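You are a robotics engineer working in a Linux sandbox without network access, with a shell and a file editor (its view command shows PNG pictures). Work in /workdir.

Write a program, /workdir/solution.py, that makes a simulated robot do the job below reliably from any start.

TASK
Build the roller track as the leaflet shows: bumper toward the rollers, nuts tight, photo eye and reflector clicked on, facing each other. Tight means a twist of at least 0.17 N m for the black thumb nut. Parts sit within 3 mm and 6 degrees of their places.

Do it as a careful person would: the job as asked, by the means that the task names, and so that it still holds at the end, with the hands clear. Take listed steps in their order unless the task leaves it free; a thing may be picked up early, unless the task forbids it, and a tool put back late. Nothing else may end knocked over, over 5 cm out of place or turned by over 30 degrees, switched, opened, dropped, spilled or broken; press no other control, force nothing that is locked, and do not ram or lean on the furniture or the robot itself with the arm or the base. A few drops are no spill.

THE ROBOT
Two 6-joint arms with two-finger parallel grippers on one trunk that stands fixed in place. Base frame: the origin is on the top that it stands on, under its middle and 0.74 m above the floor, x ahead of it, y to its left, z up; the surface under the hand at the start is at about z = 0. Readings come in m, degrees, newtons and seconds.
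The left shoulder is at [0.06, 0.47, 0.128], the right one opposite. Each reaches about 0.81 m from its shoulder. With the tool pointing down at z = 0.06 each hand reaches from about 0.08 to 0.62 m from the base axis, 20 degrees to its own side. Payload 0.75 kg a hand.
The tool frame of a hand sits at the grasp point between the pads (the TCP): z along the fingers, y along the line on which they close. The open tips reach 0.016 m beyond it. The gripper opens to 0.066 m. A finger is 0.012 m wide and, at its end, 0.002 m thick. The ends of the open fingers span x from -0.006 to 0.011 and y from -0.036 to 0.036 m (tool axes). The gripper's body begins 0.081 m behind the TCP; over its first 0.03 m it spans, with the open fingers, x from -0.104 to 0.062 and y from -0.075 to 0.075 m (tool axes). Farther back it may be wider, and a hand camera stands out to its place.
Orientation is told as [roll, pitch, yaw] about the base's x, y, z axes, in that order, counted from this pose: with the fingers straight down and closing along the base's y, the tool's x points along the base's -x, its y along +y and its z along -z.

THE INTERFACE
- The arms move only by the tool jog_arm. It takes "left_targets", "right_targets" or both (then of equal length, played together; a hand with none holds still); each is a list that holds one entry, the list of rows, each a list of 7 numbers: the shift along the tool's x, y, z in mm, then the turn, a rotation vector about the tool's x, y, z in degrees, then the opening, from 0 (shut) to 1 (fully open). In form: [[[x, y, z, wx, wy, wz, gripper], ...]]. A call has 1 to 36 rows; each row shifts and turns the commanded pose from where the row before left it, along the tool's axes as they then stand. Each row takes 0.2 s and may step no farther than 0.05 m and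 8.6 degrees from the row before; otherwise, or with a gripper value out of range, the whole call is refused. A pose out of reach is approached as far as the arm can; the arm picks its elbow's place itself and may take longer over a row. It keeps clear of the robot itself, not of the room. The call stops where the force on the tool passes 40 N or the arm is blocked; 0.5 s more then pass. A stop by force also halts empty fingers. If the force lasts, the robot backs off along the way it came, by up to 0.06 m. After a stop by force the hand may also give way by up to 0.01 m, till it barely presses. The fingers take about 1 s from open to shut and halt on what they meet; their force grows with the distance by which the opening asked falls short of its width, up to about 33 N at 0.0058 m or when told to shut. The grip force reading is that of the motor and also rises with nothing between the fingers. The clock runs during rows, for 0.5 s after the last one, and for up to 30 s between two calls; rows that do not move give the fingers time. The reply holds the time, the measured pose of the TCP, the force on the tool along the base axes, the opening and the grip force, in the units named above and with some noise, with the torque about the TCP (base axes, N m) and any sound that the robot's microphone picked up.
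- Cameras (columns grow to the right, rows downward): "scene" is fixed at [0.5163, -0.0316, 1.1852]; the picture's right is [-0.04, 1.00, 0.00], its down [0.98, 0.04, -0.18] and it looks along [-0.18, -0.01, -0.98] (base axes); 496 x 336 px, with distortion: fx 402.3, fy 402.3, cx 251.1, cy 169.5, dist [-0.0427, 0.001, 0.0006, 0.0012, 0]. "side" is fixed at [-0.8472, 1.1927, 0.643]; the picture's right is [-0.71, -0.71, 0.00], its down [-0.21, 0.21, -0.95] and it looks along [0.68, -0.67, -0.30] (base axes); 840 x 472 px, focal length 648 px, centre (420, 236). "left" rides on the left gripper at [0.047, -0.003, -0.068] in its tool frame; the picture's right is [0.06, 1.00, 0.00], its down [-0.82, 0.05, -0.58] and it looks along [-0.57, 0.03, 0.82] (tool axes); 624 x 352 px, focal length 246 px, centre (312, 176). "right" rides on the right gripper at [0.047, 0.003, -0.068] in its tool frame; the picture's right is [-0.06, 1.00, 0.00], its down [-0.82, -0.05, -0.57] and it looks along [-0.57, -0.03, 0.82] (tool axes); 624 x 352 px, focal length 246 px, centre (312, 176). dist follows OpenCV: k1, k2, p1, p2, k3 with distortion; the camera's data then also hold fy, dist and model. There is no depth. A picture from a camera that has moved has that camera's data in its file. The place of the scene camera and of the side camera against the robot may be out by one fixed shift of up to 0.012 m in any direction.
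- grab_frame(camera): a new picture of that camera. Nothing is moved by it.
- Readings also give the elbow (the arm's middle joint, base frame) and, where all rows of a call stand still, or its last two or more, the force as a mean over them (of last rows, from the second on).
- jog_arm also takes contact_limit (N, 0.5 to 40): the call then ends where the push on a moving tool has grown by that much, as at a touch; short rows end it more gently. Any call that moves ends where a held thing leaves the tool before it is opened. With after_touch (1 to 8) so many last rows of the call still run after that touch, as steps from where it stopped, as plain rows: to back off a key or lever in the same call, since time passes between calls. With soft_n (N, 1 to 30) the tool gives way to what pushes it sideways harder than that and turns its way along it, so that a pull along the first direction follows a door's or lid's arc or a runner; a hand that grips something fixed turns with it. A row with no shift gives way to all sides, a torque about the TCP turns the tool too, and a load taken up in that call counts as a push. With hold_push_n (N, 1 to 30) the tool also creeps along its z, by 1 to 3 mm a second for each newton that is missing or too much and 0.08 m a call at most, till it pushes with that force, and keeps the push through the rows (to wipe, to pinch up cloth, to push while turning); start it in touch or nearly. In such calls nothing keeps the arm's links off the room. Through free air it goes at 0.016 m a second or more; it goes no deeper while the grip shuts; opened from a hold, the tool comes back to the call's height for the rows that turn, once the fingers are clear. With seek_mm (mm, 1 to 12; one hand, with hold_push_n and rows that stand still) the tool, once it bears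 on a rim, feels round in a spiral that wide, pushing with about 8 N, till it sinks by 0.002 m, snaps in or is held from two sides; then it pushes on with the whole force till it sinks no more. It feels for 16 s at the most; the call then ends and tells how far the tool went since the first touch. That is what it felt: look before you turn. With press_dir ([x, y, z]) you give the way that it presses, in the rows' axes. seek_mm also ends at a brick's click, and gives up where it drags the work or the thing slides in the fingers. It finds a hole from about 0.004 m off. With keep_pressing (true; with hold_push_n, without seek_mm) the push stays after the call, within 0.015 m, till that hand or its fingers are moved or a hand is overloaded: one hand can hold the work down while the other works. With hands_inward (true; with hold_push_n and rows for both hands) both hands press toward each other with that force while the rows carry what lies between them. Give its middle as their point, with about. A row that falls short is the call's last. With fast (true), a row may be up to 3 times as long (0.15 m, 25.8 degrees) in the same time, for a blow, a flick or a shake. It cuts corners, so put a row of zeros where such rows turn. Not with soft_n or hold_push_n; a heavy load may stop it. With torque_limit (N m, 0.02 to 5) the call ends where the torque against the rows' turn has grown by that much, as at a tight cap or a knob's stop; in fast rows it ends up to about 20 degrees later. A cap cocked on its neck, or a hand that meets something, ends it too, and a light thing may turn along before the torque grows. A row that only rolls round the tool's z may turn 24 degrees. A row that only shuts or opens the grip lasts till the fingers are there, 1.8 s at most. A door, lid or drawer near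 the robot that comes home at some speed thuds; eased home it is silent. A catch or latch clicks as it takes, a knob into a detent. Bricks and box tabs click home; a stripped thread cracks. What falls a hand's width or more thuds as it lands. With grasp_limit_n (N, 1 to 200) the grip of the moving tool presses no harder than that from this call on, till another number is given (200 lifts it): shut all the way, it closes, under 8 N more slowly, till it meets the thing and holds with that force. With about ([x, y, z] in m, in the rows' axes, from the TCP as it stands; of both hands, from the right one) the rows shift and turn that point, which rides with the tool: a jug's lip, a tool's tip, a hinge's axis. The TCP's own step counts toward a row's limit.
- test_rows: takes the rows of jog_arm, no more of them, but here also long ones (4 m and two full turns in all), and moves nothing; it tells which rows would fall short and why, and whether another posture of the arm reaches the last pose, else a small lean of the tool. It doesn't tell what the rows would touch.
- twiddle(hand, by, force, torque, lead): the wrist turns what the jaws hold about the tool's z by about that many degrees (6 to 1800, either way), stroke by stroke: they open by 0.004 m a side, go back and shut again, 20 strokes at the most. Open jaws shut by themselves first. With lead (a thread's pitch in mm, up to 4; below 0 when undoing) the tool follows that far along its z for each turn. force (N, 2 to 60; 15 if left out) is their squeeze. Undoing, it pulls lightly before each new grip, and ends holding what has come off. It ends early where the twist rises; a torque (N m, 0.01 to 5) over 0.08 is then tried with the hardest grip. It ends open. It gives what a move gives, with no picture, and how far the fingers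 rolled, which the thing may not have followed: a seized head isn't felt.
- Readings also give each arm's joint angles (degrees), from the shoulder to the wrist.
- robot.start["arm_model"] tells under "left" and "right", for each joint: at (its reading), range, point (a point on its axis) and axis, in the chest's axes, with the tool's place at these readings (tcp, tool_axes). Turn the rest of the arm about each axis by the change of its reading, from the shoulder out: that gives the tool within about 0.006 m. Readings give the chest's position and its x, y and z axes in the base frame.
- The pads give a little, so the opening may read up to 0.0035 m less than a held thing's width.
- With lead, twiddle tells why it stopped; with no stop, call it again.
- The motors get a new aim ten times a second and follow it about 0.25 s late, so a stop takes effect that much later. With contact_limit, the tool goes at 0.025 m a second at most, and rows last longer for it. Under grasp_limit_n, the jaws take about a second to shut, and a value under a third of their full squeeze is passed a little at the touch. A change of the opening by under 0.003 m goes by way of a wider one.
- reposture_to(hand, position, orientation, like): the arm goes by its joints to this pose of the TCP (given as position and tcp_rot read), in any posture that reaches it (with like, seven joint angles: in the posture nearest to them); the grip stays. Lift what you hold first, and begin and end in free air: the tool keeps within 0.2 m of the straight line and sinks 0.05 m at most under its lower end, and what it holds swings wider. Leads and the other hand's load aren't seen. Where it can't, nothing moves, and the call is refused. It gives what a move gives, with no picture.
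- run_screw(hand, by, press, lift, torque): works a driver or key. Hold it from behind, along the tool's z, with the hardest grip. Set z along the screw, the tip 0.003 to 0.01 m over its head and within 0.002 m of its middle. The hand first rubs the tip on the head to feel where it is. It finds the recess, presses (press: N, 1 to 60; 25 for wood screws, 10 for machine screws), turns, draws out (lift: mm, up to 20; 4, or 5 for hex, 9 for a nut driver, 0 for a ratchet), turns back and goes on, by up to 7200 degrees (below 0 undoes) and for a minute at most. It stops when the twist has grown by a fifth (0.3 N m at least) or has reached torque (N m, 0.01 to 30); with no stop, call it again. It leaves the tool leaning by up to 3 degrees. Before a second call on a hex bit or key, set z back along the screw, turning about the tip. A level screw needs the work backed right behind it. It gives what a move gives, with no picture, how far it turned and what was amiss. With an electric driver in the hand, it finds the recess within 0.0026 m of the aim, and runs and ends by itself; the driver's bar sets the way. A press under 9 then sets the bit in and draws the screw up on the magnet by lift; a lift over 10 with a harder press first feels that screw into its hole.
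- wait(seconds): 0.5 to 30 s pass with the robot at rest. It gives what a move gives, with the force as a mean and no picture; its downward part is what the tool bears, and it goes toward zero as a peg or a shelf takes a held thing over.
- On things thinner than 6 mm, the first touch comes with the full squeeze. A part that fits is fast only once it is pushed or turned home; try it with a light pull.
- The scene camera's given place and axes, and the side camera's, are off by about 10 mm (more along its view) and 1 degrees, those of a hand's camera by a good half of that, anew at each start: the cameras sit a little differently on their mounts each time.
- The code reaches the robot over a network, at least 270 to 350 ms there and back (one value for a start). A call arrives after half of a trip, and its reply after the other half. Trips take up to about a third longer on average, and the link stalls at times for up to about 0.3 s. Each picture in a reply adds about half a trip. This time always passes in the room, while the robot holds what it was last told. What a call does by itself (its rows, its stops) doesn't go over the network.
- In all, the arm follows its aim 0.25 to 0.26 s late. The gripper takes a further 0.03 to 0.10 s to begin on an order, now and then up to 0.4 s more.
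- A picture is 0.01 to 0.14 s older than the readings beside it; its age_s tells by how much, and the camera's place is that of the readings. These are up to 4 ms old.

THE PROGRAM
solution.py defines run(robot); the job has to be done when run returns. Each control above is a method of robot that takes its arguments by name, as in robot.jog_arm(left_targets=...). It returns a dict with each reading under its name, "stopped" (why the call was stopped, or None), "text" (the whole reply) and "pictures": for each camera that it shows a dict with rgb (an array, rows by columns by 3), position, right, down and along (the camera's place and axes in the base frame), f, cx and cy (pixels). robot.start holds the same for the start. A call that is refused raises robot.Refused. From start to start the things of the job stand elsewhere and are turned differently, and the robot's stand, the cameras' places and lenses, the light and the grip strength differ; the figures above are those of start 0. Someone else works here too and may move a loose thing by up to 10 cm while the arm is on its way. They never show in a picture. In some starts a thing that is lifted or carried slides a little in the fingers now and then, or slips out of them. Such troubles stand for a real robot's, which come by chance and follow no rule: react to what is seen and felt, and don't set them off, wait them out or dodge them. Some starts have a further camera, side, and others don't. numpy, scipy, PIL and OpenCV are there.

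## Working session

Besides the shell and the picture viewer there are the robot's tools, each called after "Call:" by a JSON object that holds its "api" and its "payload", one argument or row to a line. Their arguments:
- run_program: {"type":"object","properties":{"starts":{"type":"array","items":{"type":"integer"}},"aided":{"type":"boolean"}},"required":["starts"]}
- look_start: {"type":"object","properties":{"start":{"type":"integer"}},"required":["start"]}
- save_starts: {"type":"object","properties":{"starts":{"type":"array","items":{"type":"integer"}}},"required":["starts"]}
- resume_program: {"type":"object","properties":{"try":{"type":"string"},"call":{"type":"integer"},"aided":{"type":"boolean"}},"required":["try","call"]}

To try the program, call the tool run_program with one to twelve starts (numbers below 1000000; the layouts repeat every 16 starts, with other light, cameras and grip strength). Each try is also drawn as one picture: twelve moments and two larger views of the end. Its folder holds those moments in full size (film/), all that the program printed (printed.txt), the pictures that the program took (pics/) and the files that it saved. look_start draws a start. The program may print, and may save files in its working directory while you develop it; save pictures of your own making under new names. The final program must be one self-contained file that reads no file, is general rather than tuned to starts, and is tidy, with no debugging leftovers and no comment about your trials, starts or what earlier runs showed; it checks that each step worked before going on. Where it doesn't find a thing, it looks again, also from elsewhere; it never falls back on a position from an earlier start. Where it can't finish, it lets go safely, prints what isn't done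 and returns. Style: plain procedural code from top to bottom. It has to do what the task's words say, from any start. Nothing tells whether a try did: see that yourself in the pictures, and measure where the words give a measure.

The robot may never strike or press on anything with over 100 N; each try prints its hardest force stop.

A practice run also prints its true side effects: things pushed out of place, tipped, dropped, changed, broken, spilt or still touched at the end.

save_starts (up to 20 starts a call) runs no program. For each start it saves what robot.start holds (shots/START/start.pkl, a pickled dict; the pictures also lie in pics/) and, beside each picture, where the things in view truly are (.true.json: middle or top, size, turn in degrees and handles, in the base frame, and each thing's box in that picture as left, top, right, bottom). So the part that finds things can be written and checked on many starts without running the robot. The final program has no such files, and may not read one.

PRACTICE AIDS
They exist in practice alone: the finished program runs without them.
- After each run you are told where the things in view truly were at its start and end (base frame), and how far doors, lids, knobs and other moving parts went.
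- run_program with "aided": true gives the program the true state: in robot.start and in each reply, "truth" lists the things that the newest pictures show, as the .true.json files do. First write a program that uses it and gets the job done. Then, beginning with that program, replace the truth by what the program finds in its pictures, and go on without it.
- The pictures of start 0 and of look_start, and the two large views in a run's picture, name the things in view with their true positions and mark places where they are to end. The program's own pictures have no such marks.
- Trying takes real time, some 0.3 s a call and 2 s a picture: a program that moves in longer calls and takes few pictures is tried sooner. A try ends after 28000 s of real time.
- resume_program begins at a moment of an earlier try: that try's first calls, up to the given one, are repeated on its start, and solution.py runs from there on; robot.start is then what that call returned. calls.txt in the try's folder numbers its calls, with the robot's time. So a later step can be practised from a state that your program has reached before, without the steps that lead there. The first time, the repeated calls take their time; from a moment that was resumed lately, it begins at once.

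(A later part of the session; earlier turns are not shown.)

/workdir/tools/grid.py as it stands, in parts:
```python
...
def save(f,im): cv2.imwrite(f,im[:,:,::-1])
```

View /workdir/v/a.png

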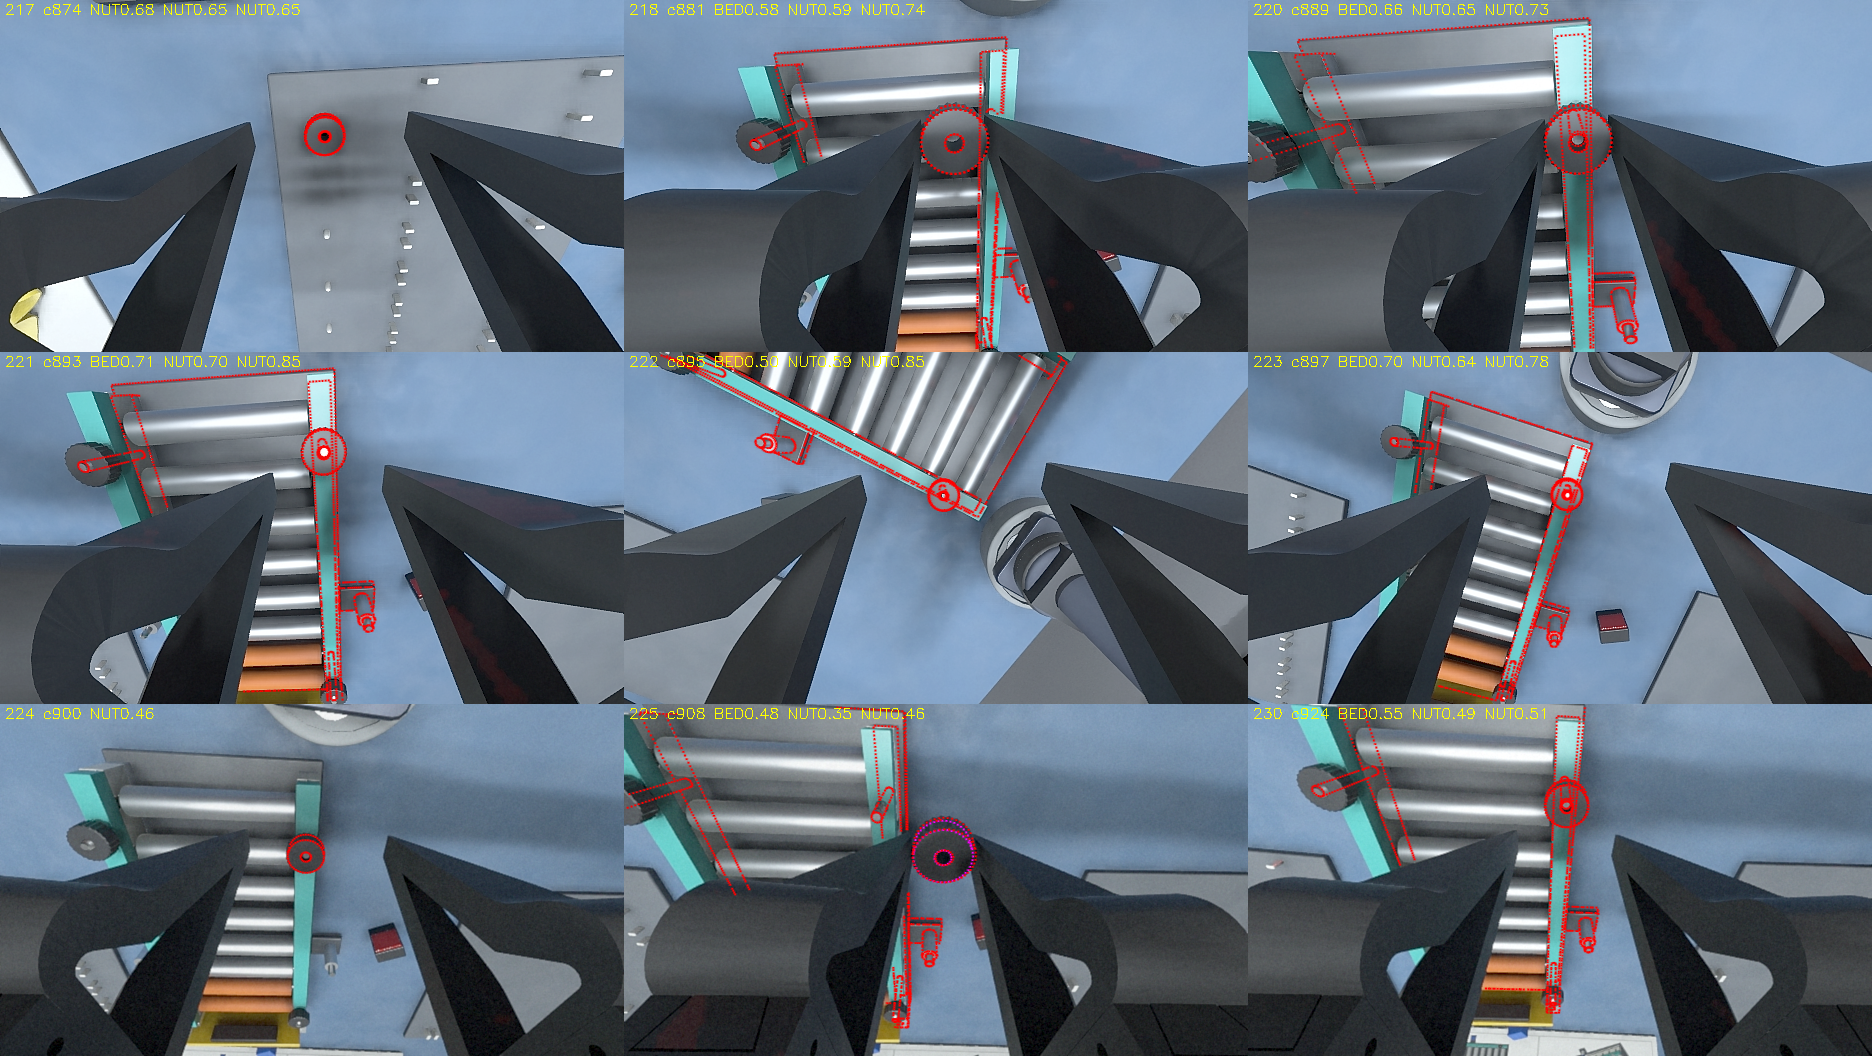

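```bash
cd /workdir; awk -F'[][ ]' '$2>=553 && $2<=572' runs/026_start124/log.txt | cut -c1-260; sed -n 553,560p runs/026_start124/calls.txt | cut -c1-600; grep -n "^556\|^557\|^558\|^559\| 557 \| 558 " runs/026_start124/moves.txt | head | cut -c1-400; head -3 runs/026_start124/moves.txt | cut -c1-400
```

```text
[554 1240s]   p172 BED m0.56 n796 [ 0.07  0.11 -0.08  0.01 -0.   -0.  ] sd [0.3 0.1 0.3 0.2 0.2 0.1] 0.1s
[554 1240s]   p172 NUT m0.45 n88 [-0.33 -0.02  0.27  0.03 -0.12 -0.  ] sd [ 0.6  0.3  0.6  1.8  1.8 83. ] 0.0s
[554 1240s] NUT 3.504735450600929 [-0.33 -0.02  3.77] 
[556 1243s]   hold_at 2 [0.2 0.3 1.2]
[558 1248s]   > jog_arm {'torque_limit': 0.12} F [-1.2, 0.0, -0.7] M [0.16, -0.17, -0.01] open 0.002 0.1 stopped in row 7 (right hand): the held thing left the tool; the commanded pose is now the measured one
[558 1248s] ROLLED 122.05201229655069 stopped in row 7 (right hand): the held thing left the tool; the commanded pose is now the measured one 2.0 [ 15.03 -13.87   5.17]
[561 1251s]   p173 BED m0.54 n483 [-0.32  0.14  0.06  0.07 -0.   -0.08] sd [0.4 0.1 0.4 0.2 0.3 0.1] 0.1s
[561 1251s]   p173 NUT m0.51 n51 [-0.17 -0.24  0.59  0.03 -0.07 -0.  ] sd [ 4.   1.   4.3  3.4  3.6 96.1] 0.0s
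[561 1251s] NUT 3.165702083110507 [-0.17 -0.24  3.76] 
[569 1260s]   hold_at 8 [-2.2  1.9  0.8]
[569 1260s] PRINT fit the nut: the right hand does not come to its place
[571 1264s] STROKES right -150 150
553 1240.5 s jog_arm
554 1240.8 s grab_frame
555 1242.1 s jog_arm
556 1243.2 s jog_arm
557 1245.2 s jog_arm
558 1247.5 s jog_arm
559 1249.2 s jog_arm
560 1251.2 s jog_arm
364:556 1243.2 right follow<hold_at 1 0 52.1 31.412 81.172 1.505 67.422 -150.27 52.134 30.293 80.612 1.516 67.129 -150.06 52.029 30.483 80.445 1.585 67.059 -150.083 52.047 31.344 80.949 1.529 67.354 -150.332 -0.004 -0.089 0.168 -0.095 -0.118 -0.008 -3.3 -3.8 -3.4
365:557 1245.2 right set_grip<grip_nut 1 0 52.047 31.344 80.949 1.529 67.354 -150.332 52.028 30.482 80.44 1.588 67.065 -150.087 52.028 30.482 80.44 1.588 67.065 -150.087 51.944 31.325 80.897 1.473 67.334 -150.115 -0.007 -0.094 0.125 -0.087 -0.076 -0.043 -2.7 -4.3 0.4
366:558 1247.5 right roll_to<run_down 14 0 51.944 31.325 80.897 1.473 67.334 -150.115 52.028 30.482 80.44 1.588 67.065 -150.087 52.028 30.482 80.44 1.588 67.065 150.028 49.839 31.296 80.931 0.489 67.56 -27.948 -0.007 -0.094 0.125 -0.087 -0.076 -0.043 -1.2 0.0 -0.7
367:559 1249.2 right set_grip<run_down 1 0 49.839 31.296 80.931 0.489 67.56 -27.948 49.839 31.296 80.931 0.489 67.56 -27.948 49.839 31.296 80.931 0.489 67.56 -27.948 48.671 31.271 80.928 -0.184 67.483 -28.058 -0.007 -0.094 0.125 -0.087 -0.076 -0.043 4.8 0.6 0.5
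1 5.2 left follow<travel 17 0 -63.569 47.463 26.933 0.05 106.588 -63.252 -63.569 47.463 26.933 0.05 106.588 -63.252 0.17 -20.548 99.297 -0.021 100.645 0.15 2.145 -19.991 99.605 -1.33 100.128 1.712 0.0 0.0 0.0 0.0 0.0 0.0 3.3 -0.4 -3.1
2 7.9 right follow<travel 9 0 25.281 11.334 72.054 -0.156 97.458 25.159 25.281 11.334 72.054 -0.156 97.458 25.159 -0.17 -20.548 99.646 0.12 100.645 -0.15 -0.803 -20.203 99.422 0.515 100.389 -0.91 0.0 0.0 0.0 0.0 0.0 0.0 6.1 1.2 4.5
4 12.5 right follow<travel 15 0 -0.803 -20.203 99.422 0.515 100.389 -0.91 -0.964 -20.707 99.457 0.61 100.579 -1.051 72.267 33.027 57.816 0.092 108.307 0.509 72.232 33.901 58.139 -0.09 107.663 0.85 -0.004 0.014 -0.008 0.012 0.005 -0.004 -4.5 -12.3 -3.9
```

```bash
cd /workdir; cat src/d_arm.py src/f_move.py
```

```text
# ---------------------------------------------------------------- the arms and what is known of them

HANDS = ('left', 'right')
SHOULDER = dict(left=np.array([60, 470, 128.0]), right=np.array([60, -470, 128.0]))
MOUNT = dict(left=frame([0.0597, 0.9982, 0], [-0.5735, 0.0342, 0.8185], [47.1, -2.86, -69.3]),
             right=frame([-0.0597, 0.9982, 0], [-0.5735, -0.0342, 0.8185], [46.8, 2.8, -67.9]))
AXES = (Z, Y, Y, Z, Y, Z)
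CORNERS = np.array([(x, y * side, z) for side in (-1, 1)   # the outermost points of a hand
                    for x, y, z in ((0, 0, 0), (64, 0, -85), (22, 79, -60), (-22, 79, -60), (-135, 28, -115), (-135, 28, -160))])
SLACK = np.array([0.17, 0.64, 0.46, 0.12, 0.2, 0.15])   # friction lets each joint rest about this many degrees from its aim
SHAKE = np.array([0.1, 0.17, 0.2, 0.14, 0.19, 0.17])    # and each move ends about this far off
LOCAL = np.array([0.4, 0.4, 0.4, 0.12, 0.12, 0.12])     # what offsets of the joints leave unexplained
ERRORS = dict(left=slice(0, 15), right=slice(15, 30))   # of each arm: six joint offsets, a shift of its base, a local error
arms = {}
world = {}


class Setback(Exception):
    """A step did not go as planned and has to be taken up again."""


def joints(hand, T):
    """Waist, shoulder, elbow and the three wrist joints, for one pose or many."""
    wrist = T[..., :3, 3] - 199.8 * T[..., :3, 2] - SHOULDER[hand]
    waist = np.arctan2(wrist[..., 1], wrist[..., 0])
    bend = np.arccos(np.clip((norm(wrist) ** 2 - 306 ** 2 - 300 ** 2) / (2 * 306 * 300), -1, 1))
    lift = np.arctan2(norm(wrist[..., :2]), wrist[..., 2]) - np.arctan2(300 * np.sin(bend), 306 + 300 * np.cos(bend))
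    across = np.stack([-np.sin(waist), np.cos(waist), 0 * waist], -1)
    forearm = np.stack([np.sin(lift + bend) * np.cos(waist), np.sin(lift + bend) * np.sin(waist), np.cos(lift + bend)], -1)
    R = np.stack([np.cross(across, forearm), across, forearm], -2) @ T[..., :3, :3]
    return np.degrees(np.stack([waist, lift, bend, np.arctan2(R[..., 1, 2], R[..., 0, 2]), np.arccos(np.clip(R[..., 2, 2], -1, 1)),
                                np.arctan2(R[..., 2, 1], -R[..., 2, 0])], -1))


def links(hand, angles):
    """The pose behind each joint's link. The last is the tool's."""
    poses = [pose(SHOULDER[hand])]
    for axis, turn, length in zip(AXES, angles, (0, 306, 300, 0, 0, 199.8)):
        poses.append(poses[-1] @ pose(turn=axis * turn) @ pose(length * Z))
    return poses


def jacobian(hand, angles):
    """The step, in the base frame, that a degree of each joint gives the tool."""
    return np.transpose([adjoint(T) @ np.r_[0, 0, 0, axis] for T, axis in zip(links(hand, angles), AXES)])


def true_pose(hand, read):
    error = world['errors'][ERRORS[hand]]
    return shifted(links(hand, joints(hand, read) + error[:6])[-1], error[6:9]) @ step(error[9:])


def joints_for(hand, T):
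    """The joint readings at which the tool truly is at T."""
    error = world['errors'][ERRORS[hand]]
    return joints(hand, shifted(T @ inv(step(error[9:])), -error[6:9])) - error[:6]


def tool(hand):
    return true_pose(hand, arms[hand]['read'])


def strain(hand, T):
    """Zero for an easy pose. It grows where the arm was stopped before and toward the joints' limits, and is endless beyond them or by the arm's foot."""
    angles = joints_for(hand, T)
    left = np.minimum(angles - [-135, -85, 20, -100, 15, -168], [135, 78, 158, 100, 122, 168] - angles)
    corners = CORNERS @ np.swapaxes(T[..., :3, :3], -1, -2) + T[..., None, :3, 3] - SHOULDER[hand]
    cramped = ((norm(corners[..., :2]) < 100) & (corners[..., 2] < 120)).any(-1)
    stopped = sum(2 * np.exp(-norm((angles - then) / [12, 12, 12, 20, 20, 35]) ** 2) for then in arms[hand]['stops'])
    return np.where(cramped | (left.min(-1) < 0), np.inf, stopped + (np.maximum(0, 1 - left / [10, 10, 30, 40, 12, 30]) ** 2).sum(-1))


def listen(reply):
    world['heard'] += ''.join(reply['text'].split('heard:')[1:])


def note(reply):
    for hand in HANDS:
        if hand + '_position' in reply:
            read = pose(np.array(reply[hand + '_position']) * 1000)
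            read[:3, :3] = Rotation.from_euler('xyz', reply[hand + '_tcp_rot'], degrees=True).as_matrix() * [-1, 1, -1]
            arms[hand].update(read=read, opening=reply[hand + '_opening'] * 1000, force=np.array(reply[hand + '_ft_force']))
    listen(reply)
    return reply


def held(hand):
    return next((thing for thing in world['things'] if thing['on'] == hand), None)


def lose(thing, why):
    world['lost'] = middle(thing)
    world['things'] = [t for t in world['things'] if t is not thing]
    raise Setback(f"the {thing['kind']} {why}")


def play(hand, aims, grip=None, **options):
    """Sends the aims as rows. Gives the reply to the last call."""
    arm = arms[hand]
    arm['grip'] = arm['grip'] if grip is None else float(np.clip(grip / 66, 0, 1))
    for first in range(0, len(aims), 36):
        part = aims[first:first + 36]
        rows = [unstep(inv(a) @ b).round(4).tolist() + [arm['grip']] for a, b in zip([arm['aim']] + part, part)]
        reply = note(world['robot'].jog_arm(**{hand + '_targets': [rows]}, **options))
        arm['aim'] = part[-1]
        if reply['stopped']:
            lose_aim(hand)
            break
    for thing in filter(None, map(held, HANDS)):
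        if arms[thing['on']]['opening'] < thing['width'] - 5:
            lose(thing, 'slipped out of the fingers')
    if reply['stopped'] and 'torque_limit' not in options:
        raise Setback(reply['stopped'])
    return reply


def lose_aim(hand):
    """After a stop, the aim is only known to be near the tool."""
    arm = arms[hand]
    spread = jacobian(hand, joints(hand, arm['read'])) * (SLACK + 0.5)
    arm['aim'] = arm['read']
    arm['lag_doubt'][:6] = arm['lag_doubt'][:, :6] = 0
    arm['lag_doubt'][:6, :6] = spread @ spread.T


def sag_and_slack(hand, angles):
    """How far each joint sags from its aim, and how far friction holds it from there. The shoulder's grow with its load."""
    upper, fore = np.sin(np.radians(np.cumsum(angles[1:3])))
    load = max(0.77 * upper + 0.5 * fore, 0.1)
    return np.array([0, 1.17 * load - 0.14, 0.45 * fore, 0, 0, 0]) + arms[hand]['sag'], (SLACK + np.eye(6)[1] * 0.66 * (load - 0.67)) * arms[hand]['slack']


def learn_lag(hand, miss, lead, swept):
    """Shares out what the joints missed by among the aim itself, their sag hereabouts, and their friction."""
    arm = arms[hand]
    kept = np.r_[np.ones(6), np.full(6, np.exp(-swept / 30 - 0.03)), np.ones(6)]
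    doubt = arm['lag_doubt'] * np.outer(kept, kept) + np.diag((1 - kept ** 2) * np.tile(SHAKE, 3) ** 2)
    J = jacobian(hand, joints(hand, arm['read']))
    doubt[:6, :6] += (J * np.maximum(np.abs(miss) - 1, 0.01) ** 2) @ J.T
    H = np.c_[inv(J), np.eye(6), -np.diag(lead)]
    gain = doubt @ H.T @ inv(H @ doubt @ H.T + np.diag(SHAKE ** 2))
    change = gain @ miss
    arm.update(aim=links(hand, joints(hand, arm['aim']) + inv(J) @ change[:6])[-1], sag=arm['sag'] * kept[6] + change[6:12],
               slack=(arm['slack'] + change[12:]).clip(0.6, 1.5), lag_doubt=doubt - gain @ H @ doubt)


def spaced(poses, mm, degrees):
    """Poses along the straight legs between the given ones, in steps no longer than these."""
    out = []
    for a, b in zip(poses, poses[1:]):
        leg = unstep(inv(a) @ b)
        count = int(max(norm(leg[:3]) / mm, norm(leg[3:]) / degrees)) + 1
        out += [a @ step(leg * (k + 1) / count) for k in range(count)]
    return out


def follow(hand, path, grip=None, mm=45.0, free=True, **options):
    """Moves the tool through true poses. Each joint's aim leads by what its friction takes, and makes up for its sag."""
    arm = arms[hand]
    first = at = joints(hand, arm['read'])
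    lead, aims = np.zeros(6), [arm['aim']]
    for T in spaced([tool(hand)] + path, mm * 0.8, 6.5):
        wanted = joints_for(hand, T)
        sag, slack = sag_and_slack(hand, wanted)
        lead = (lead + (wanted - at) * slack / SHAKE).clip(-slack, slack)
        at = wanted
        aims.append(links(hand, wanted + lead - sag)[-1])
    arm['stops'].append(at)
    reply = play(hand, spaced(aims, 49, 8.5), grip, **options)
    if 'out of reach' in reply['text'] and norm(tool(hand)[:3, 3] - path[-1][:3, 3]) > 10:
        raise Setback(f'the {hand} arm does not get there')
    arm['stops'].pop()
    if free:
        learn_lag(hand, joints(hand, arm['read']) - at, lead, np.abs(at - first).max())
    return reply


def hold_at(hand, T, mm, high, points):
    """Brings the tool to T, until these points of the tool are that near to their places, sideways and in height."""
    for ease in (1, 1, 1, 1.25, 1.5, 1.75, 2, 2.5):
        off = np.reshape(carry(tool(hand), points) - carry(T, points), (-1, 3))
        if norm(off[:, :2]).max() < mm * ease and np.abs(off[:, 2]).max() < high * ease:
            return
        follow(hand, [T])
    arms[hand]['stops'].append(joints_for(hand, T))
    raise Setback(f'the {hand} hand does not come to its place')


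def within_reach(hand, T):
    """The pose, tipped outward and drawn toward the shoulder as far as is needed."""
    angles = joints_for(hand, T)
    T = turned(T, -links(hand, angles)[5][:3, 1] * max(0, angles[4] - 121), T[:3, 3])
    wrist = T[:3, 3] - 199.8 * T[:3, 2] - SHOULDER[hand]
    out = norm(wrist[:2])
    return shifted(T, np.r_[wrist[:2] / out * min(0, np.sqrt(max(590 ** 2 - wrist[2] ** 2, 0)) - out), 0])


def grab(camera):
    reply = world['robot'].grab_frame(camera=camera)
    listen(reply)
    return prepare(reply['pictures'][camera])


def look(hand):
    """A picture from a hand's camera, with the best guess of where it was taken."""
    arm, local = arms[hand], slice(ERRORS[hand].stop - 6, ERRORS[hand].stop)
    pic = grab(hand)
    arm['read'] = pic['read'] @ inv(MOUNT[hand])
    way = unstep(inv(arm['looked']) @ arm['read'])
    kept = np.ones(33)
    kept[local] = np.exp(-norm(way[:3]) / 150 - norm(way[3:]) / 40)
    world['errors'] = world['errors'] * kept
    world['doubt'] = world['doubt'] * np.outer(kept, kept)
    world['doubt'][local, local] += np.diag((1 - kept[local] ** 2) * LOCAL ** 2)
    arm['looked'] = arm['read']
    pic.update(hand=hand, pose=tool(hand) @ arm['mount'], fingers=moved(fingers(arm['opening']), inv(arm['mount']))['solids'])
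    return pic


def find_mount(hand, pic):
    """Where the camera truly sits, from the fingers in its picture."""
    pic = dict(pic, pose=MOUNT[hand], fingers=())
    fits = [track(pic, finger_edges(arms[hand]['opening']), pose(z * Z), np.diag([4, 3, 3, 0.4, 0.4, 0.4])) for z in range(-15, 16, 5)]
    best = max(fits, key=lambda fit: fit['match'])
    arms[hand]['mount'] = inv(best['pose']) @ MOUNT[hand]
    return best['match']


def unsettle_bed(mm):
    world['doubt'][30:, 30:] += np.diag([mm, mm, mm / 3]) ** 2


def sight_bed(pic):
    """Matches the bed to a hand's picture, and learns from it where the bed is and how the arm's readings err."""
    hand, bed = pic['hand'], world['bed']
    angles = joints(hand, arms[hand]['read']) + world['errors'][ERRORS[hand]][:6]
    H = np.zeros((6, 33))
    H[:, ERRORS[hand]] = -adjoint(inv(bed)) @ np.c_[jacobian(hand, angles), np.eye(6)[:, :3], adjoint(tool(hand))]
    H[[0, 1, 5], [30, 31, 32]] = 1
    spread = np.linalg.cholesky(H @ world['doubt'] @ H.T)
    fit = hunt(pic, built(), bed, 1.5 * spread, blocking(pic, [t for t in world['things'] if not part_of_frame(t)], False))
    if fit['match'] > 0.3:
        world['doubt'] = np.linalg.inv(np.linalg.inv(world['doubt']) + H.T @ fit['told'] @ H)
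        change = world['doubt'] @ H.T @ fit['told'] @ fit['seen']
        world['errors'] = world['errors'] + np.r_[change[:30], 0, 0, 0]
        world['bed'] = bed @ pose((change[30], change[31], 0), change[32] * Z)
        pic['pose'] = tool(hand) @ arms[hand]['mount']
    return fit


def begin(robot):
    """Sets up what is known at the start. The doubt covers the errors of both arms and the place and turn of the bed."""
    arm_doubt = np.r_[1, 0.6, 0.6, 3, 2.2, 2.2, 6, 4, 1.5, LOCAL]
    world.update(robot=robot, bed=pose(-999 * Z), errors=np.zeros(33), doubt=np.diag(np.r_[arm_doubt, arm_doubt, 10, 10, 1.5] ** 2), heard='',
                 things=[], bare=False, surveys=0, overview={}, lost=None, misses=[], bad_grips=[])
    for hand in HANDS:
        arms[hand] = dict(grip=1.0, mount=MOUNT[hand], stops=[], sag=np.zeros(6), slack=np.ones(6),
                          lag_doubt=np.diag(np.r_[np.zeros(6), SHAKE, np.full(6, 0.2)] ** 2))
    note(robot.start)
    for hand in HANDS:
        lose_aim(hand)
        arms[hand]['looked'] = arms[hand]['read']


# ---------------------------------------------------------------- getting about and looking

def route(hand, a, b, bow):
    """Poses from a to b. The tool turns as the joints would turn it.

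    Its way is straight, except in a wide swing, and is bowed aside by the given vector.
    """
    first, last = joints_for(hand, a), joints_for(hand, b)
    nearest = min(250, *(norm((T[:3, 3] - SHOULDER[hand])[:2]) for T in (a, b)))
    path = []
    for share in np.linspace(0, 1, int(max(norm(b[:3, 3] - a[:3, 3]) / 33, np.abs(last - first).max() / 6.3)) + 2)[1:-1]:
        T = links(hand, first + share * (last - first))[-1]
        line = a[:3, 3] + share * (b[:3, 3] - a[:3, 3])
        T[:3, 3] = (line if abs(last[0] - first[0]) < 130 else [*T[:2, 3], line[2]]) + np.sin(np.pi * share) ** 0.7 * np.array(bow)
        out = (T[:3, 3] - SHOULDER[hand]) * [1, 1, 0]
        path.append(within_reach(hand, shifted(T, unit(out) * max(0, nearest - norm(out)))))
    return [a] + path + [b]


def travel(hand, goal, grip=None, height=130):
    """Goes up, across and down to a pose, around whatever stands tall."""
    a, b = (within_reach(hand, shifted(T, max(0, height - T[2, 3]) * Z)) for T in (tool(hand), goal))
    solids, load = gripper(0, 66), held(hand)
    if load:
        points = KINDS[load['kind']]['cloud']
        solids = solids + moved(block(*zip(points.min(0), points.max(0))), load['pose'])['solids']
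    best = (-np.inf, None)
    for bow in ((0, 0, 0), (0, 0, 50), (-50, 0, 30), (50, 0, 30), (-110, 0, 70), (110, 0, 70), (-50, 0, 170)):
        path = route(hand, a, b, bow)
        rooms = [clearance(T, solids, world['fixtures'], 70) for T in path]
        best = max(best, (min(rooms) - norm(bow) / 100, path), key=lambda way: way[0])
        if min(rooms) >= min(rooms[0], rooms[-1]) - 2:
            break
    return follow(hand, best[1] + [goal], grip)


def park(hand):
    """Takes a hand out of the way of the other one and of the scene camera."""
    T = pose((250, SHOULDER[hand][1], 270), 180 * Y)
    if norm(unstep(inv(T) @ tool(hand))) > 30:
        travel(hand, T)


def other(hand):
    return HANDS[hand == 'left']


def part_of_frame(thing):
    return thing['on'] == 'bed' and thing['kind'] in ('strip', 'rail')


def built():
    """The bed with the strips and rails that it already bears."""
    return join(BED, *(moved(KINDS[t['kind']]['shape'], t['pose']) for t in world['things'] if part_of_frame(t)))


def blocking(pic, things, bed=True):
    """The solids that may hide something in a picture."""
    shapes = [(KINDS[t['kind']]['shape'], where(t)) for t in things] + [(BED, world['bed'])] * bed
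    if 'hand' in pic:
        hand = other(pic['hand'])
        shapes.append((join(BODY, fingers(arms[hand]['opening'])), tool(hand)))
    return [item for shape, T in shapes for item in moved(dict(shape, edges=[], tubes=[]), T)['solids']]


def match(thing, pic, T, spread, finder=hunt):
    """Matches a thing to a picture, near the pose T."""
    shiny = thing['kind'] == 'steel roller' and thing['on'] not in HANDS
    if shiny:
        T, spread = on_shine(pic, T, spread)
    fit = finder(pic, KINDS[thing['kind']]['shape'], T, spread, blocking(pic, [t for t in world['things'] if t is not thing]))
    return dict(fit, match=fit['match'] * min(1, gleam(fit['pose'], [pic]) / 0.6)) if shiny else fit


def adopt(thing, fit):
    """Keeps a matched pose, if enough of the thing shows there."""
    seen = fit['match'] > KINDS[thing['kind']]['faint']
    if seen:
        thing['pose'] = thing['pose'] @ inv(where(thing)) @ fit['pose']
    return seen


def observe(thing, pic, mm, degrees):
    return adopt(thing, match(thing, pic, where(thing), loose(where(thing), KINDS[thing['kind']]['middle'], np.array(mm), np.array(degrees))))


def at_rest(name, T):
    """The pose, set level on the table or the tray if a part lies nearly so, else None."""
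    its = KINDS[name]
    twin = max(T @ its['twins'], key=lambda twin: np.abs(twin[2, :3]).max())
    up = np.where(np.abs(twin[2, :3]) * its['size'] > 3.5, twin[2, :3], 0)
    T = turned(T, np.degrees(np.cross(twin[:3, :3] @ unit(up), Z)), carry(T, its['middle']))
    low = carry(T, its['cloud'])[:, 2].min()
    floor = min((0, TRAY), key=lambda floor: abs(low - floor))
    return shifted(T, (floor - low) * Z) if np.count_nonzero(up) == 1 and abs(low - floor) < 4.5 else None


def observe_lying(thing, pic, mm=4):
    """Matches a loose thing. A long one may have been pushed along itself, and most likely it rests level."""
    its, T = KINDS[thing['kind']], where(thing)
    spin_doubt, tilt_doubt = 4 if its['small'] else 2, 30 / its['size'].max()
    best = match(thing, pic, T, loose(T, its['middle'], np.array([mm, mm, 1.5 if its['small'] else mm]), spin_doubt))
    if not its['small'] and mm > 3:
        fits = [match(thing, pic, T @ pose(side * x * X), np.diag([7, mm, 2, 1, 1, 1]), track)
                for x in np.arange(17.5, 0.4 * its['size'][0], 17.5) for side in (-1, 1)]
        scores = [(fit['match'] + 0.4 * fit['ends']) * (fit['count'] > 0.7 * best['count']) for fit in fits]
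        if max(scores) > best['match'] + 0.4 * best['ends'] + 6.5 / its['size'][0]:
            best = fits[np.argmax(scores)]
            T = best['pose']
    rests = [rest for rest in (at_rest(thing['kind'], T), at_rest(thing['kind'], best['pose'])) if rest is not None]
    fits = [match(thing, pic, T, loose(T, its['middle'], np.array([mm, mm, 0.8]), np.array([tilt_doubt, tilt_doubt, spin_doubt]))) for T in rests]
    return adopt(thing, max(fits + [best], key=lambda fit: fit['match'] - its['margin'] * (fit is best)))


def between_pads(T, grip):
    """A thing's pose in the tool's frame, slid and turned between the pads as near to T as it gets."""
    return step(unstep(T @ inv(grip)) * [1, 0, 1, 0, 1, 0]) @ grip


def observe_held(thing, pic):
    """Matches a thing in the fingers, near where they took it. The other hand's view, or a clearly better match, moves that anchor."""
    own, anchor = pic['hand'] == thing['on'], thing['anchor']
    spreads = ((0.7, 0.3, 0.7), (0.6, 0.7, 0.4)) if own else ((2, 0.6, 2), (0.8, 2, 0.6)), ((6, 0.6, 5), (1.5, 7, 1))
    near, far = (match(thing, pic, tool(thing['on']) @ anchor, loose(anchor, carry(inv(anchor), 10 * Z), np.array(mm), np.array(degrees)))
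                 for mm, degrees in spreads)
    slid = far['match'] > near['match'] + KINDS[thing['kind']]['margin']
    seen = adopt(thing, far if slid else near)
    if seen and (slid or not own):
        thing['anchor'] = between_pads(thing['pose'], anchor)
    return seen
```

```bash
cd /workdir; grep -v "  > " runs/026_start130/log.txt | awk -F'[][ ]' '$2>=750 && $2<=790' | cut -c1-220 | head -40; echo ....; grep -v "  > " runs/026_start119/log.txt | awk -F'[][ ]' '$2>=335 && $2<=410' | cut -c1-200 | grep -v "  p[0-9]" | head -50;  echo ....; grep -v "  > " runs/026_start124/log.txt | awk -F'[][ ]' '$2>=350 && $2<=430' | cut -c1-200 | grep -v "  p[0-9]" | head -50
```

```text
[753 1680s]   hold_at 5 [ 1.  -0.6  1.2]
[755 1683s] HARD 0.0 [0.  0.3] 21.4 [ 6.3 -6.4  4.6] [-0.64  0.53  1.22] 
[757 1684s]   p195 BED m0.54 n301 [ 0.58 -0.3   0.22  0.02 -0.02 -0.01] sd [0.3 0.3 0.7 0.3 0.4 0.1] 0.1s
[757 1684s]   p195 NUT m0.44 n84 [ 0.11  0.43  0.91 -0.11  0.03 -0.  ] sd [ 0.5  0.5  0.7  1.9  1.6 92.3] 0.0s
[757 1684s] NUT 0 [0.11 0.43 0.91] 
[759 1688s] CHECKPOINT 17
[759 1688s] ===== fit the nut cpu 119
[761 1692s] PLAN nut right 3.4708771574046864 False False [ 155.63 -312.74   11.62] lean 20.511252938827383 x 3.470124017375075
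[763 1700s]   p197 NUT m0.89 n63 [ 0.94 -0.99 -1.76 -1.94  0.92  0.  ] sd [  1.7   1.9   2.    8.    7.6 100. ] 0.0s
[763 1700s]   p197 NUT m0.55 n65 [ 1.   -0.68 -0.42  0.01 -0.   -0.  ] sd [  4.3   3.3   2.6  14.9  19.6 100. ] 0.0s
[763 1700s]   p197 NUT m0.91 n63 [ 0.22  0.61  0.43  0.13 -0.08 -0.  ] sd [  2.2   2.2   1.8   9.7  10.  100. ] 0.0s
[763 1700s] hold 6.877030317142818 27.2 [ 1.27 -0.2  -4.8 ] 
[763 1700s] PLAN nut right 8.44726949207288 False False [ 156.91 -312.94    6.83] lean 19.849907794853774 x 4.90749644848844
[765 1710s]   p198 NUT m0.88 n63 [-0.24  0.1   0.8   0.29  0.2   0.  ] sd [  1.9   1.9   1.7   8.5   8.6 100. ] 0.0s
[765 1710s]   p198 NUT m0.85 n66 [-0.1   0.16  0.47  0.19 -0.08  0.  ] sd [  1.4   1.2   1.2   5.6   6.7 100. ] 0.0s
[765 1710s]   p198 NUT m0.85 n66 [ 0.11  0.09  0.47  0.19 -0.08  0.  ] sd [  1.4   1.2   1.2   5.6   6.7 100. ] 0.0s
[765 1710s] hold 6.738695572227343 27.2 [-0.11  0.14  0.04] 
[768 1715s]   hold_at 2 [ 0.1 -0.6  0.3]
[769 1716s] at grip [-0.13  0.84 -7.85 -0.26 -0.36 -0.64]
[769 1716s] closed 26.9 23.2
[771 1720s] PRINT fit the nut: the fingers missed the nut
[779 1743s] identify (np.float64(5.918002670973873), np.float64(0.6068549494660306)) (np.float64(5.829879214638123), np.float64(0.5986057571350006)) [ 0.   -0.02  1.  ] [ 0.01 -0.03  1.  ]
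[779 1743s] INSPECT 0.6068549494660306 [-0.46 -1.18  7.25 -1.56 -0.05 -0.08] [ 0.   -0.02  1.  ]
[779 1743s] PLAN nut right 2.1296563342576516 False False [ 156.32 -313.83   14.4 ] lean 20.000120576930797 x -3.4701240173750736
[781 1752s]   p202 NUT m0.85 n63 [ 0.42  0.43 -2.21 -2.58 -1.75 -0.  ] sd [  1.8   2.    2.5   7.9   7.8 100. ] 0.0s
[781 1752s]   p202 NUT m0.60 n74 [ 0.32  0.56 -0.44 -0.53 -0.32 -0.  ] sd [  1.6   1.3   1.9   5.8   7.3 100. ] 0.0s
[781 1752s]   p202 NUT m0.58 n77 [ 0.13 -0.28 -0.34 -0.67 -0.36  0.05] sd [ 1.2  0.9  1.9  4.2  5.6 75.1] 0.0s
[781 1752s] hold 1.7184572644133855 33.2 [ 0.22  0.72 -2.22] 
[782 1755s]   hold_at 0 [ 0.5 -1.  -0.9]
[783 1756s] at grip [-0.15 -0.46  0.2   0.01  0.16  0.07]
[784 1758s] closed 22.700000000000003 23.2
[785 1760s] place 1.3889229040642432 39.2 lean 19.874085179381584 
[787 1767s]   p203 BED m0.48 n582 [-0.76 -0.67  0.89  0.12  0.08 -0.05] sd [0.4 0.3 0.6 0.4 0.4 0.1] 0.1s
[787 1767s]   p203 NUT m0.83 n63 [ 0.08 -0.06  0.89  0.05  0.02  0.  ] sd [  0.8   0.8   0.5   3.8   3.8 100. ] 0.0s
[787 1767s]   p203 NUT m0.86 n63 [ 0.05 -0.    1.19  0.53  0.27  0.01] sd [  0.9   0.8   0.5   4.    4.3 100. ] 0.1s
[789 1770s]   p204 BED m0.53 n316 [-0.77 -0.21  0.95 -0.01  0.11 -0.05] sd [0.7 0.4 1.2 0.2 1.8 0.2] 0.1s
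[789 1770s]   p204 NUT m0.78 n63 [ 0.03 -0.06  0.63 -0.02  0.02 -0.01] sd [  0.8   0.9   0.6   4.    3.9 100. ] 0.0s
[789 1770s]   p204 NUT m0.81 n63 [ 0.2  -0.35  1.06 -1.15 -0.54 -0.02] sd [  0.8   0.7   0.5   3.5   3.6 100. ] 0.1s
[789 1770s]   hold_at 0 [-0.3 -0.5  0.8]
[789 1770s] hover ['right'] [ 0.31  0.45 20.77  0.31  0.45 20.77] 
....
[335 702s] hold 0.0 28 [-0.74  0.12  0.83] 
[336 705s]   hold_at 0 [ 1.1 -0.1  0.3]
[337 706s] at grip [ 0.36  0.21  0.04 -0.06 -0.   -0.03]
[338 708s] closed 11.0 12
[339 710s] place 2.1607074299208637 28 lean 37.58467282944647 
[349 727s]   hold_at 4 [-0.4 -0.4 -1.2]
[349 727s] hover ['left', 'right'] [ 0.38 -0.42 35.76  0.34 -0.42 35.45] 
[352 728s] down 33 [-0.06  1.15 31.81 -0.38  1.15 32.37] 
[355 737s] wiggled 33 [-1.79  3.44 19.19 -2.1   2.72 33.17] 
[363 746s]   hold_at 5 [-0.6 -0.8  2.2]
[363 746s] hover ['left', 'right'] [ 0.6  -0.6  39.27  0.76 -0.6  39.24] 
[366 748s] down 33 [ 0.91  0.77 30.84  0.68  0.77 31.  ] 
[369 757s] wiggled 33 [ 1.51  0.77 31.26  1.82  0.76 32.7 ] 
[375 763s]   hold_at 3 [ 0.2  0.6 -0.1]
[375 763s] hover ['left', 'right'] [-0.6   0.26 36.94 -0.41  0.26 36.73] 
[378 765s] down 33 [ 0.69  2.64 30.51  0.91  2.63 32.32] 
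[381 773s] wiggled 33 [ 1.48  1.44 31.44  2.95  1.43 32.35] 
[382 776s] PRINT fit the end stop: the end stop does not go in
[383 778s] PLAN end stop left 2.127544337993248 False False [264.24 -89.2  117.65] lean 37.747386419705244 x -26.626344979007992
[383 778s] place 2.0569725577139555 28 lean 31.440918486004666 
[395 799s]   hold_at 5 [ 0.2 -0.7 -0.5]
[395 799s] hover ['left', 'right'] [ 0.62  0.14 36.85  0.74  0.14 36.54] 
[398 801s] down 33 [-0.23  0.86 27.53 -1.47  0.85 27.31] 
[399 804s] seated 2 [-0.44  0.24  2.21 -1.15  0.24  2.43] [  2.3 -21.9  -0.1] 
[404 819s] result [2.03 0.83 0.51 2.08 0.83 0.37] [-1.29  0.06 -0.02] 
[404 819s] CHECKPOINT 12
[404 819s] ===== fit the rail cpu 79
[406 824s] PLAN rail left 0.6952649485242015 False False [353.27 541.76  12.71] lean 2.3533810928866763 x 3.1999999999936
[408 828s] hold 0.0 30 [-0.62 -0.64  1.45] 
[410 831s]   hold_at 1 [ 0.6 -0.2 -0.5]
....
[351 784s] hold 0.0 28 [-2.57  0.84  1.5 ] 
[353 788s]   hold_at 1 [-1.1 -0.  -2. ]
[354 789s] at grip [ 0.48  1.18  3.39 -0.12  0.12  0.01]
[355 790s] closed 11.0 12
[356 793s] place 0.17213925336380406 28 lean 22.727083896168 
[368 812s]   hold_at 6 [-1.1 -0.2  0.8]
[368 812s] hover ['left', 'right'] [-1.14 -0.16 37.85 -1.05 -0.16 37.82] 
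[371 814s] down 33 [ 2.34 -3.22 32.69  2.43 -3.23 31.04] 
[374 822s] wiggled 33 [ 1.57 -2.98 32.71  0.96 -3.01 30.12] 
[379 828s]   hold_at 2 [-0.6 -0.1  0.5]
[379 828s] hover ['left', 'right'] [-0.57 -0.09 37.54 -0.45 -0.09 38.  ] 
[382 830s] down 33 [ 1.59 -4.83 32.4   1.11 -4.84 30.63] 
[385 839s] wiggled 33 [ 1.15 -3.53 32.55  1.87 -3.55 30.02] 
[394 849s]   hold_at 6 [ 0.9 -0.6  0.1]
[394 849s] hover ['left', 'right'] [ 0.83 -0.65 37.07  0.75 -0.65 36.57] 
[397 851s] down 33 [ 2.07 -3.79 32.68  1.86 -3.83 29.51] 
[400 860s] wiggled 33 [ 0.89 -2.01 32.5   0.31 -2.1  27.52] 
[401 863s] PRINT fit the end stop: the end stop does not go in
[402 865s] PLAN end stop left 0.16599748097095324 False False [379.91 -59.92 119.35] lean 24.594710735380087 x 24.783248827677276
[402 865s] place 0.4034277787774612 28 lean 19.47652223081917 
[412 881s]   hold_at 3 [ 0.6  0.2 -2.3]
[412 881s] hover ['left', 'right'] [ 0.61  0.2  34.65  0.41  0.2  34.74] 
[415 883s] down 33 [ 0.48 -1.19 28.69  0.94 -1.19 27.21] 
[416 886s] seated 2 [ 0.71 -1.    0.56  0.8  -1.    0.24] [-5.3 10.   2.2] 
[422 904s] result [ 0.87 -0.95  0.16  1.19 -0.95 -0.03] [-1.29  0.08 -0.13] 
[422 904s] CHECKPOINT 12
[422 904s] ===== fit the rail cpu 84
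[424 909s] PLAN rail left 4.803048626757464 True False [305.91 401.58  13.34] lean 29.88835219511455 x 43.52128129209891
[426 918s] hold 0.0 30 [-1.37 -0.35  0.89] 
[427 920s]   hold_at 0 [-0.  -0.6  1.2]
[428 922s] at grip [ 0.62  0.1  -0.47  0.16 -0.03 -0.23]
[429 923s] closed 13.0 14
```

```bash
cd /workdir; for d in runs/026_start*; do echo "== $d"; grep "result" $d/log.txt | tail -3 | cut -c1-160; done
```

```text
== runs/026_start119
[828 1631s] result [-0.52 -1.13  0.95 -0.52 -1.13  0.95] [ 0.04  0.   -0.  ] 
[951 1862s] result [-0.31 -0.96 -1.71 -0.31 -0.96 -1.71] [-0.37 -0.38  0.11] 
[979 1924s] result [ 0.24 -0.03  0.12  0.24 -0.03  0.12] [ 0.04 -0.18  0.31] 
== runs/026_start121
[793 1672s] result [-0.43 -0.59  1.19 -0.43 -0.59  1.19] [ 0.04 -0.04  0.  ] 
[896 1880s] result [-0.23 -0.13 -0.4  -0.23 -0.13 -0.4 ] [ 0.15  0.13 -0.16] 
[921 1936s] result [-0.13  0.   -0.59 -0.13  0.   -0.59] [ 0.1   0.67 -0.3 ] 
== runs/026_start122
[781 1605s] result [ 0.69 -0.38  0.94  0.69 -0.38  0.94] [-0.13 -0.06 -0.  ] 
[878 1797s] result [ 0.16 -0.43 -0.96  0.16 -0.43 -0.96] [-0.56 -0.54  0.07] 
[908 1867s] result [-0.52 -0.02  0.03 -0.52 -0.02  0.03] [ 0.07 -0.13 -0.05] 
== runs/026_start123
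[789 1767s] result [ 0.35 -0.67  0.96  0.35 -0.67  0.96] [0.14 0.17 0.  ] 
[909 2015s] result [-0.61 -0.26 -1.59 -0.61 -0.26 -1.59] [0.08 1.53 0.17] 
[955 2132s] result [ 0.36 -0.05  1.26  0.36 -0.05  1.26] [ 0.01 -0.25 -0.08] 
== runs/026_start124
[924 1910s] result [0.64 0.28 0.55 0.64 0.28 0.55] [0.16 0.06 0.  ] 
[1108 2196s] result [ 0.2  -0.29 -0.33  0.2  -0.29 -0.33] [ 0.02  0.03 -0.01] 
[1139 2265s] result [-0.25 -0.65 -1.91 -0.25 -0.65 -1.91] [ 0.74  0.33 -0.16] 
== runs/026_start125
[777 1632s] result [1.02 0.21 0.29 1.02 0.21 0.29] [ 0.13  0.06 -0.  ] 
[901 1896s] result [-0.07 -0.29  0.61 -0.07 -0.29  0.61] [-0.03 -0.86 -0.09] 
[929 1967s] result [-0.04 -0.09 -0.02 -0.04 -0.09 -0.02] [ 0.21  0.42 -0.03] 
== runs/026_start128
[783 1656s] result [-0.16  0.31 -0.   -0.16  0.31 -0.  ] [-0.16  0.11 -0.  ] 
[911 1910s] result [-0.33 -0.54 -0.18 -0.33 -0.54 -0.18] [-0.08  1.14  0.08] 
[939 1984s] result [-0.22 -0.49 -1.65 -0.22 -0.49 -1.65] [0.03 0.28 0.16] 
== runs/026_start130
[795 1778s] result [ 0.46  1.19 -1.88  0.46  1.19 -1.88] [-0.04 -0.08 -0.  ] 
[928 2054s] result [-0.31  0.08  1.01 -0.31  0.08  1.01] [0.16 0.05 0.14] 
[960 2138s] result [ 0.26  0.56 -0.55  0.26  0.56 -0.55] [0.12 0.39 0.12] 
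== runs/026_start133
[787 1742s] result [0.41 0.45 0.07 0.41 0.45 0.07] [ 0.02  0.14 -0.  ] 
[897 1971s] result [-0.28  0.94 -1.52 -0.28  0.94 -1.52] [-0.07 -0.15  0.11] 
[923 2038s] result [-0.09  0.89  0.62 -0.09  0.89  0.62] [-0.01  0.17 -0.04] 
== runs/026_start136
[813 1747s] result [-0.66  0.22 -0.1  -0.66  0.22 -0.1 ] [-0.15 -0.1  -0.  ] 
[919 1976s] result [-0.74 -0.18 -1.09 -0.74 -0.18 -1.09] [ 0.03 -0.68  0.13] 
[947 2040s] result [ 0.13  0.16 -0.55  0.13  0.16 -0.55] [-0.44 -0.63  0.06] 
```

```bash
cd /workdir; ls runs/026_start119/film; cat > tools/ends.py <<'EOF'
# ends.py RUN -> v/ends.png : of each try the last two hand pictures that show the eye / reflector, and the end view
import sys, glob, os, re
from PIL import Image, ImageDraw
run = sys.argv[1]
dirs = sorted(glob.glob(f'/workdir/runs/{run}_start*'), key=lambda d: int(d.split('start')[-1]))
if len(sys.argv) > 2:
    dirs = [d for d in dirs if d.split('start')[-1] in sys.argv[2:]]
tiles = []
for d in dirs:
    film = Image.open(d + '/film.png').convert('RGB')
    f = sorted(glob.glob(d + '/film/*.png'))
    last = Image.open(f[-1]).convert('RGB')
    pics = sorted(glob.glob(d + '/pics/*.png'), key=lambda p: int(os.path.basename(p).split('_')[0]))
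    hand = [p for p in pics if 'left' in p or 'right' in p]
    t = Image.new('RGB', (960, 300))
    t.paste(last.resize((int(last.width * 300 / last.height), 300)), (0, 0))
    t.paste(Image.open(hand[-1]).convert('RGB').resize((532, 300)), (440, 0))
    ImageDraw.Draw(t).text((4, 4), os.path.basename(d), fill=(255, 255, 0))
    tiles.append(t)
S = Image.new('RGB', (1920, 300 * ((len(tiles) + 1) // 2)))
for i, t in enumerate(tiles):
    S.paste(t, (960 * (i % 2), 300 * (i // 2)))
S.save('/workdir/v/ends.png')
EOF
python tools/ends.py 026
```

```text
00_0s.png
01_60s.png
02_137s.png
03_248s.png
04_425s.png
05_584s.png
06_776s.png
07_913s.png
08_1227s.png
09_1500s.png
10_1790s.png
11_1929s.png
```

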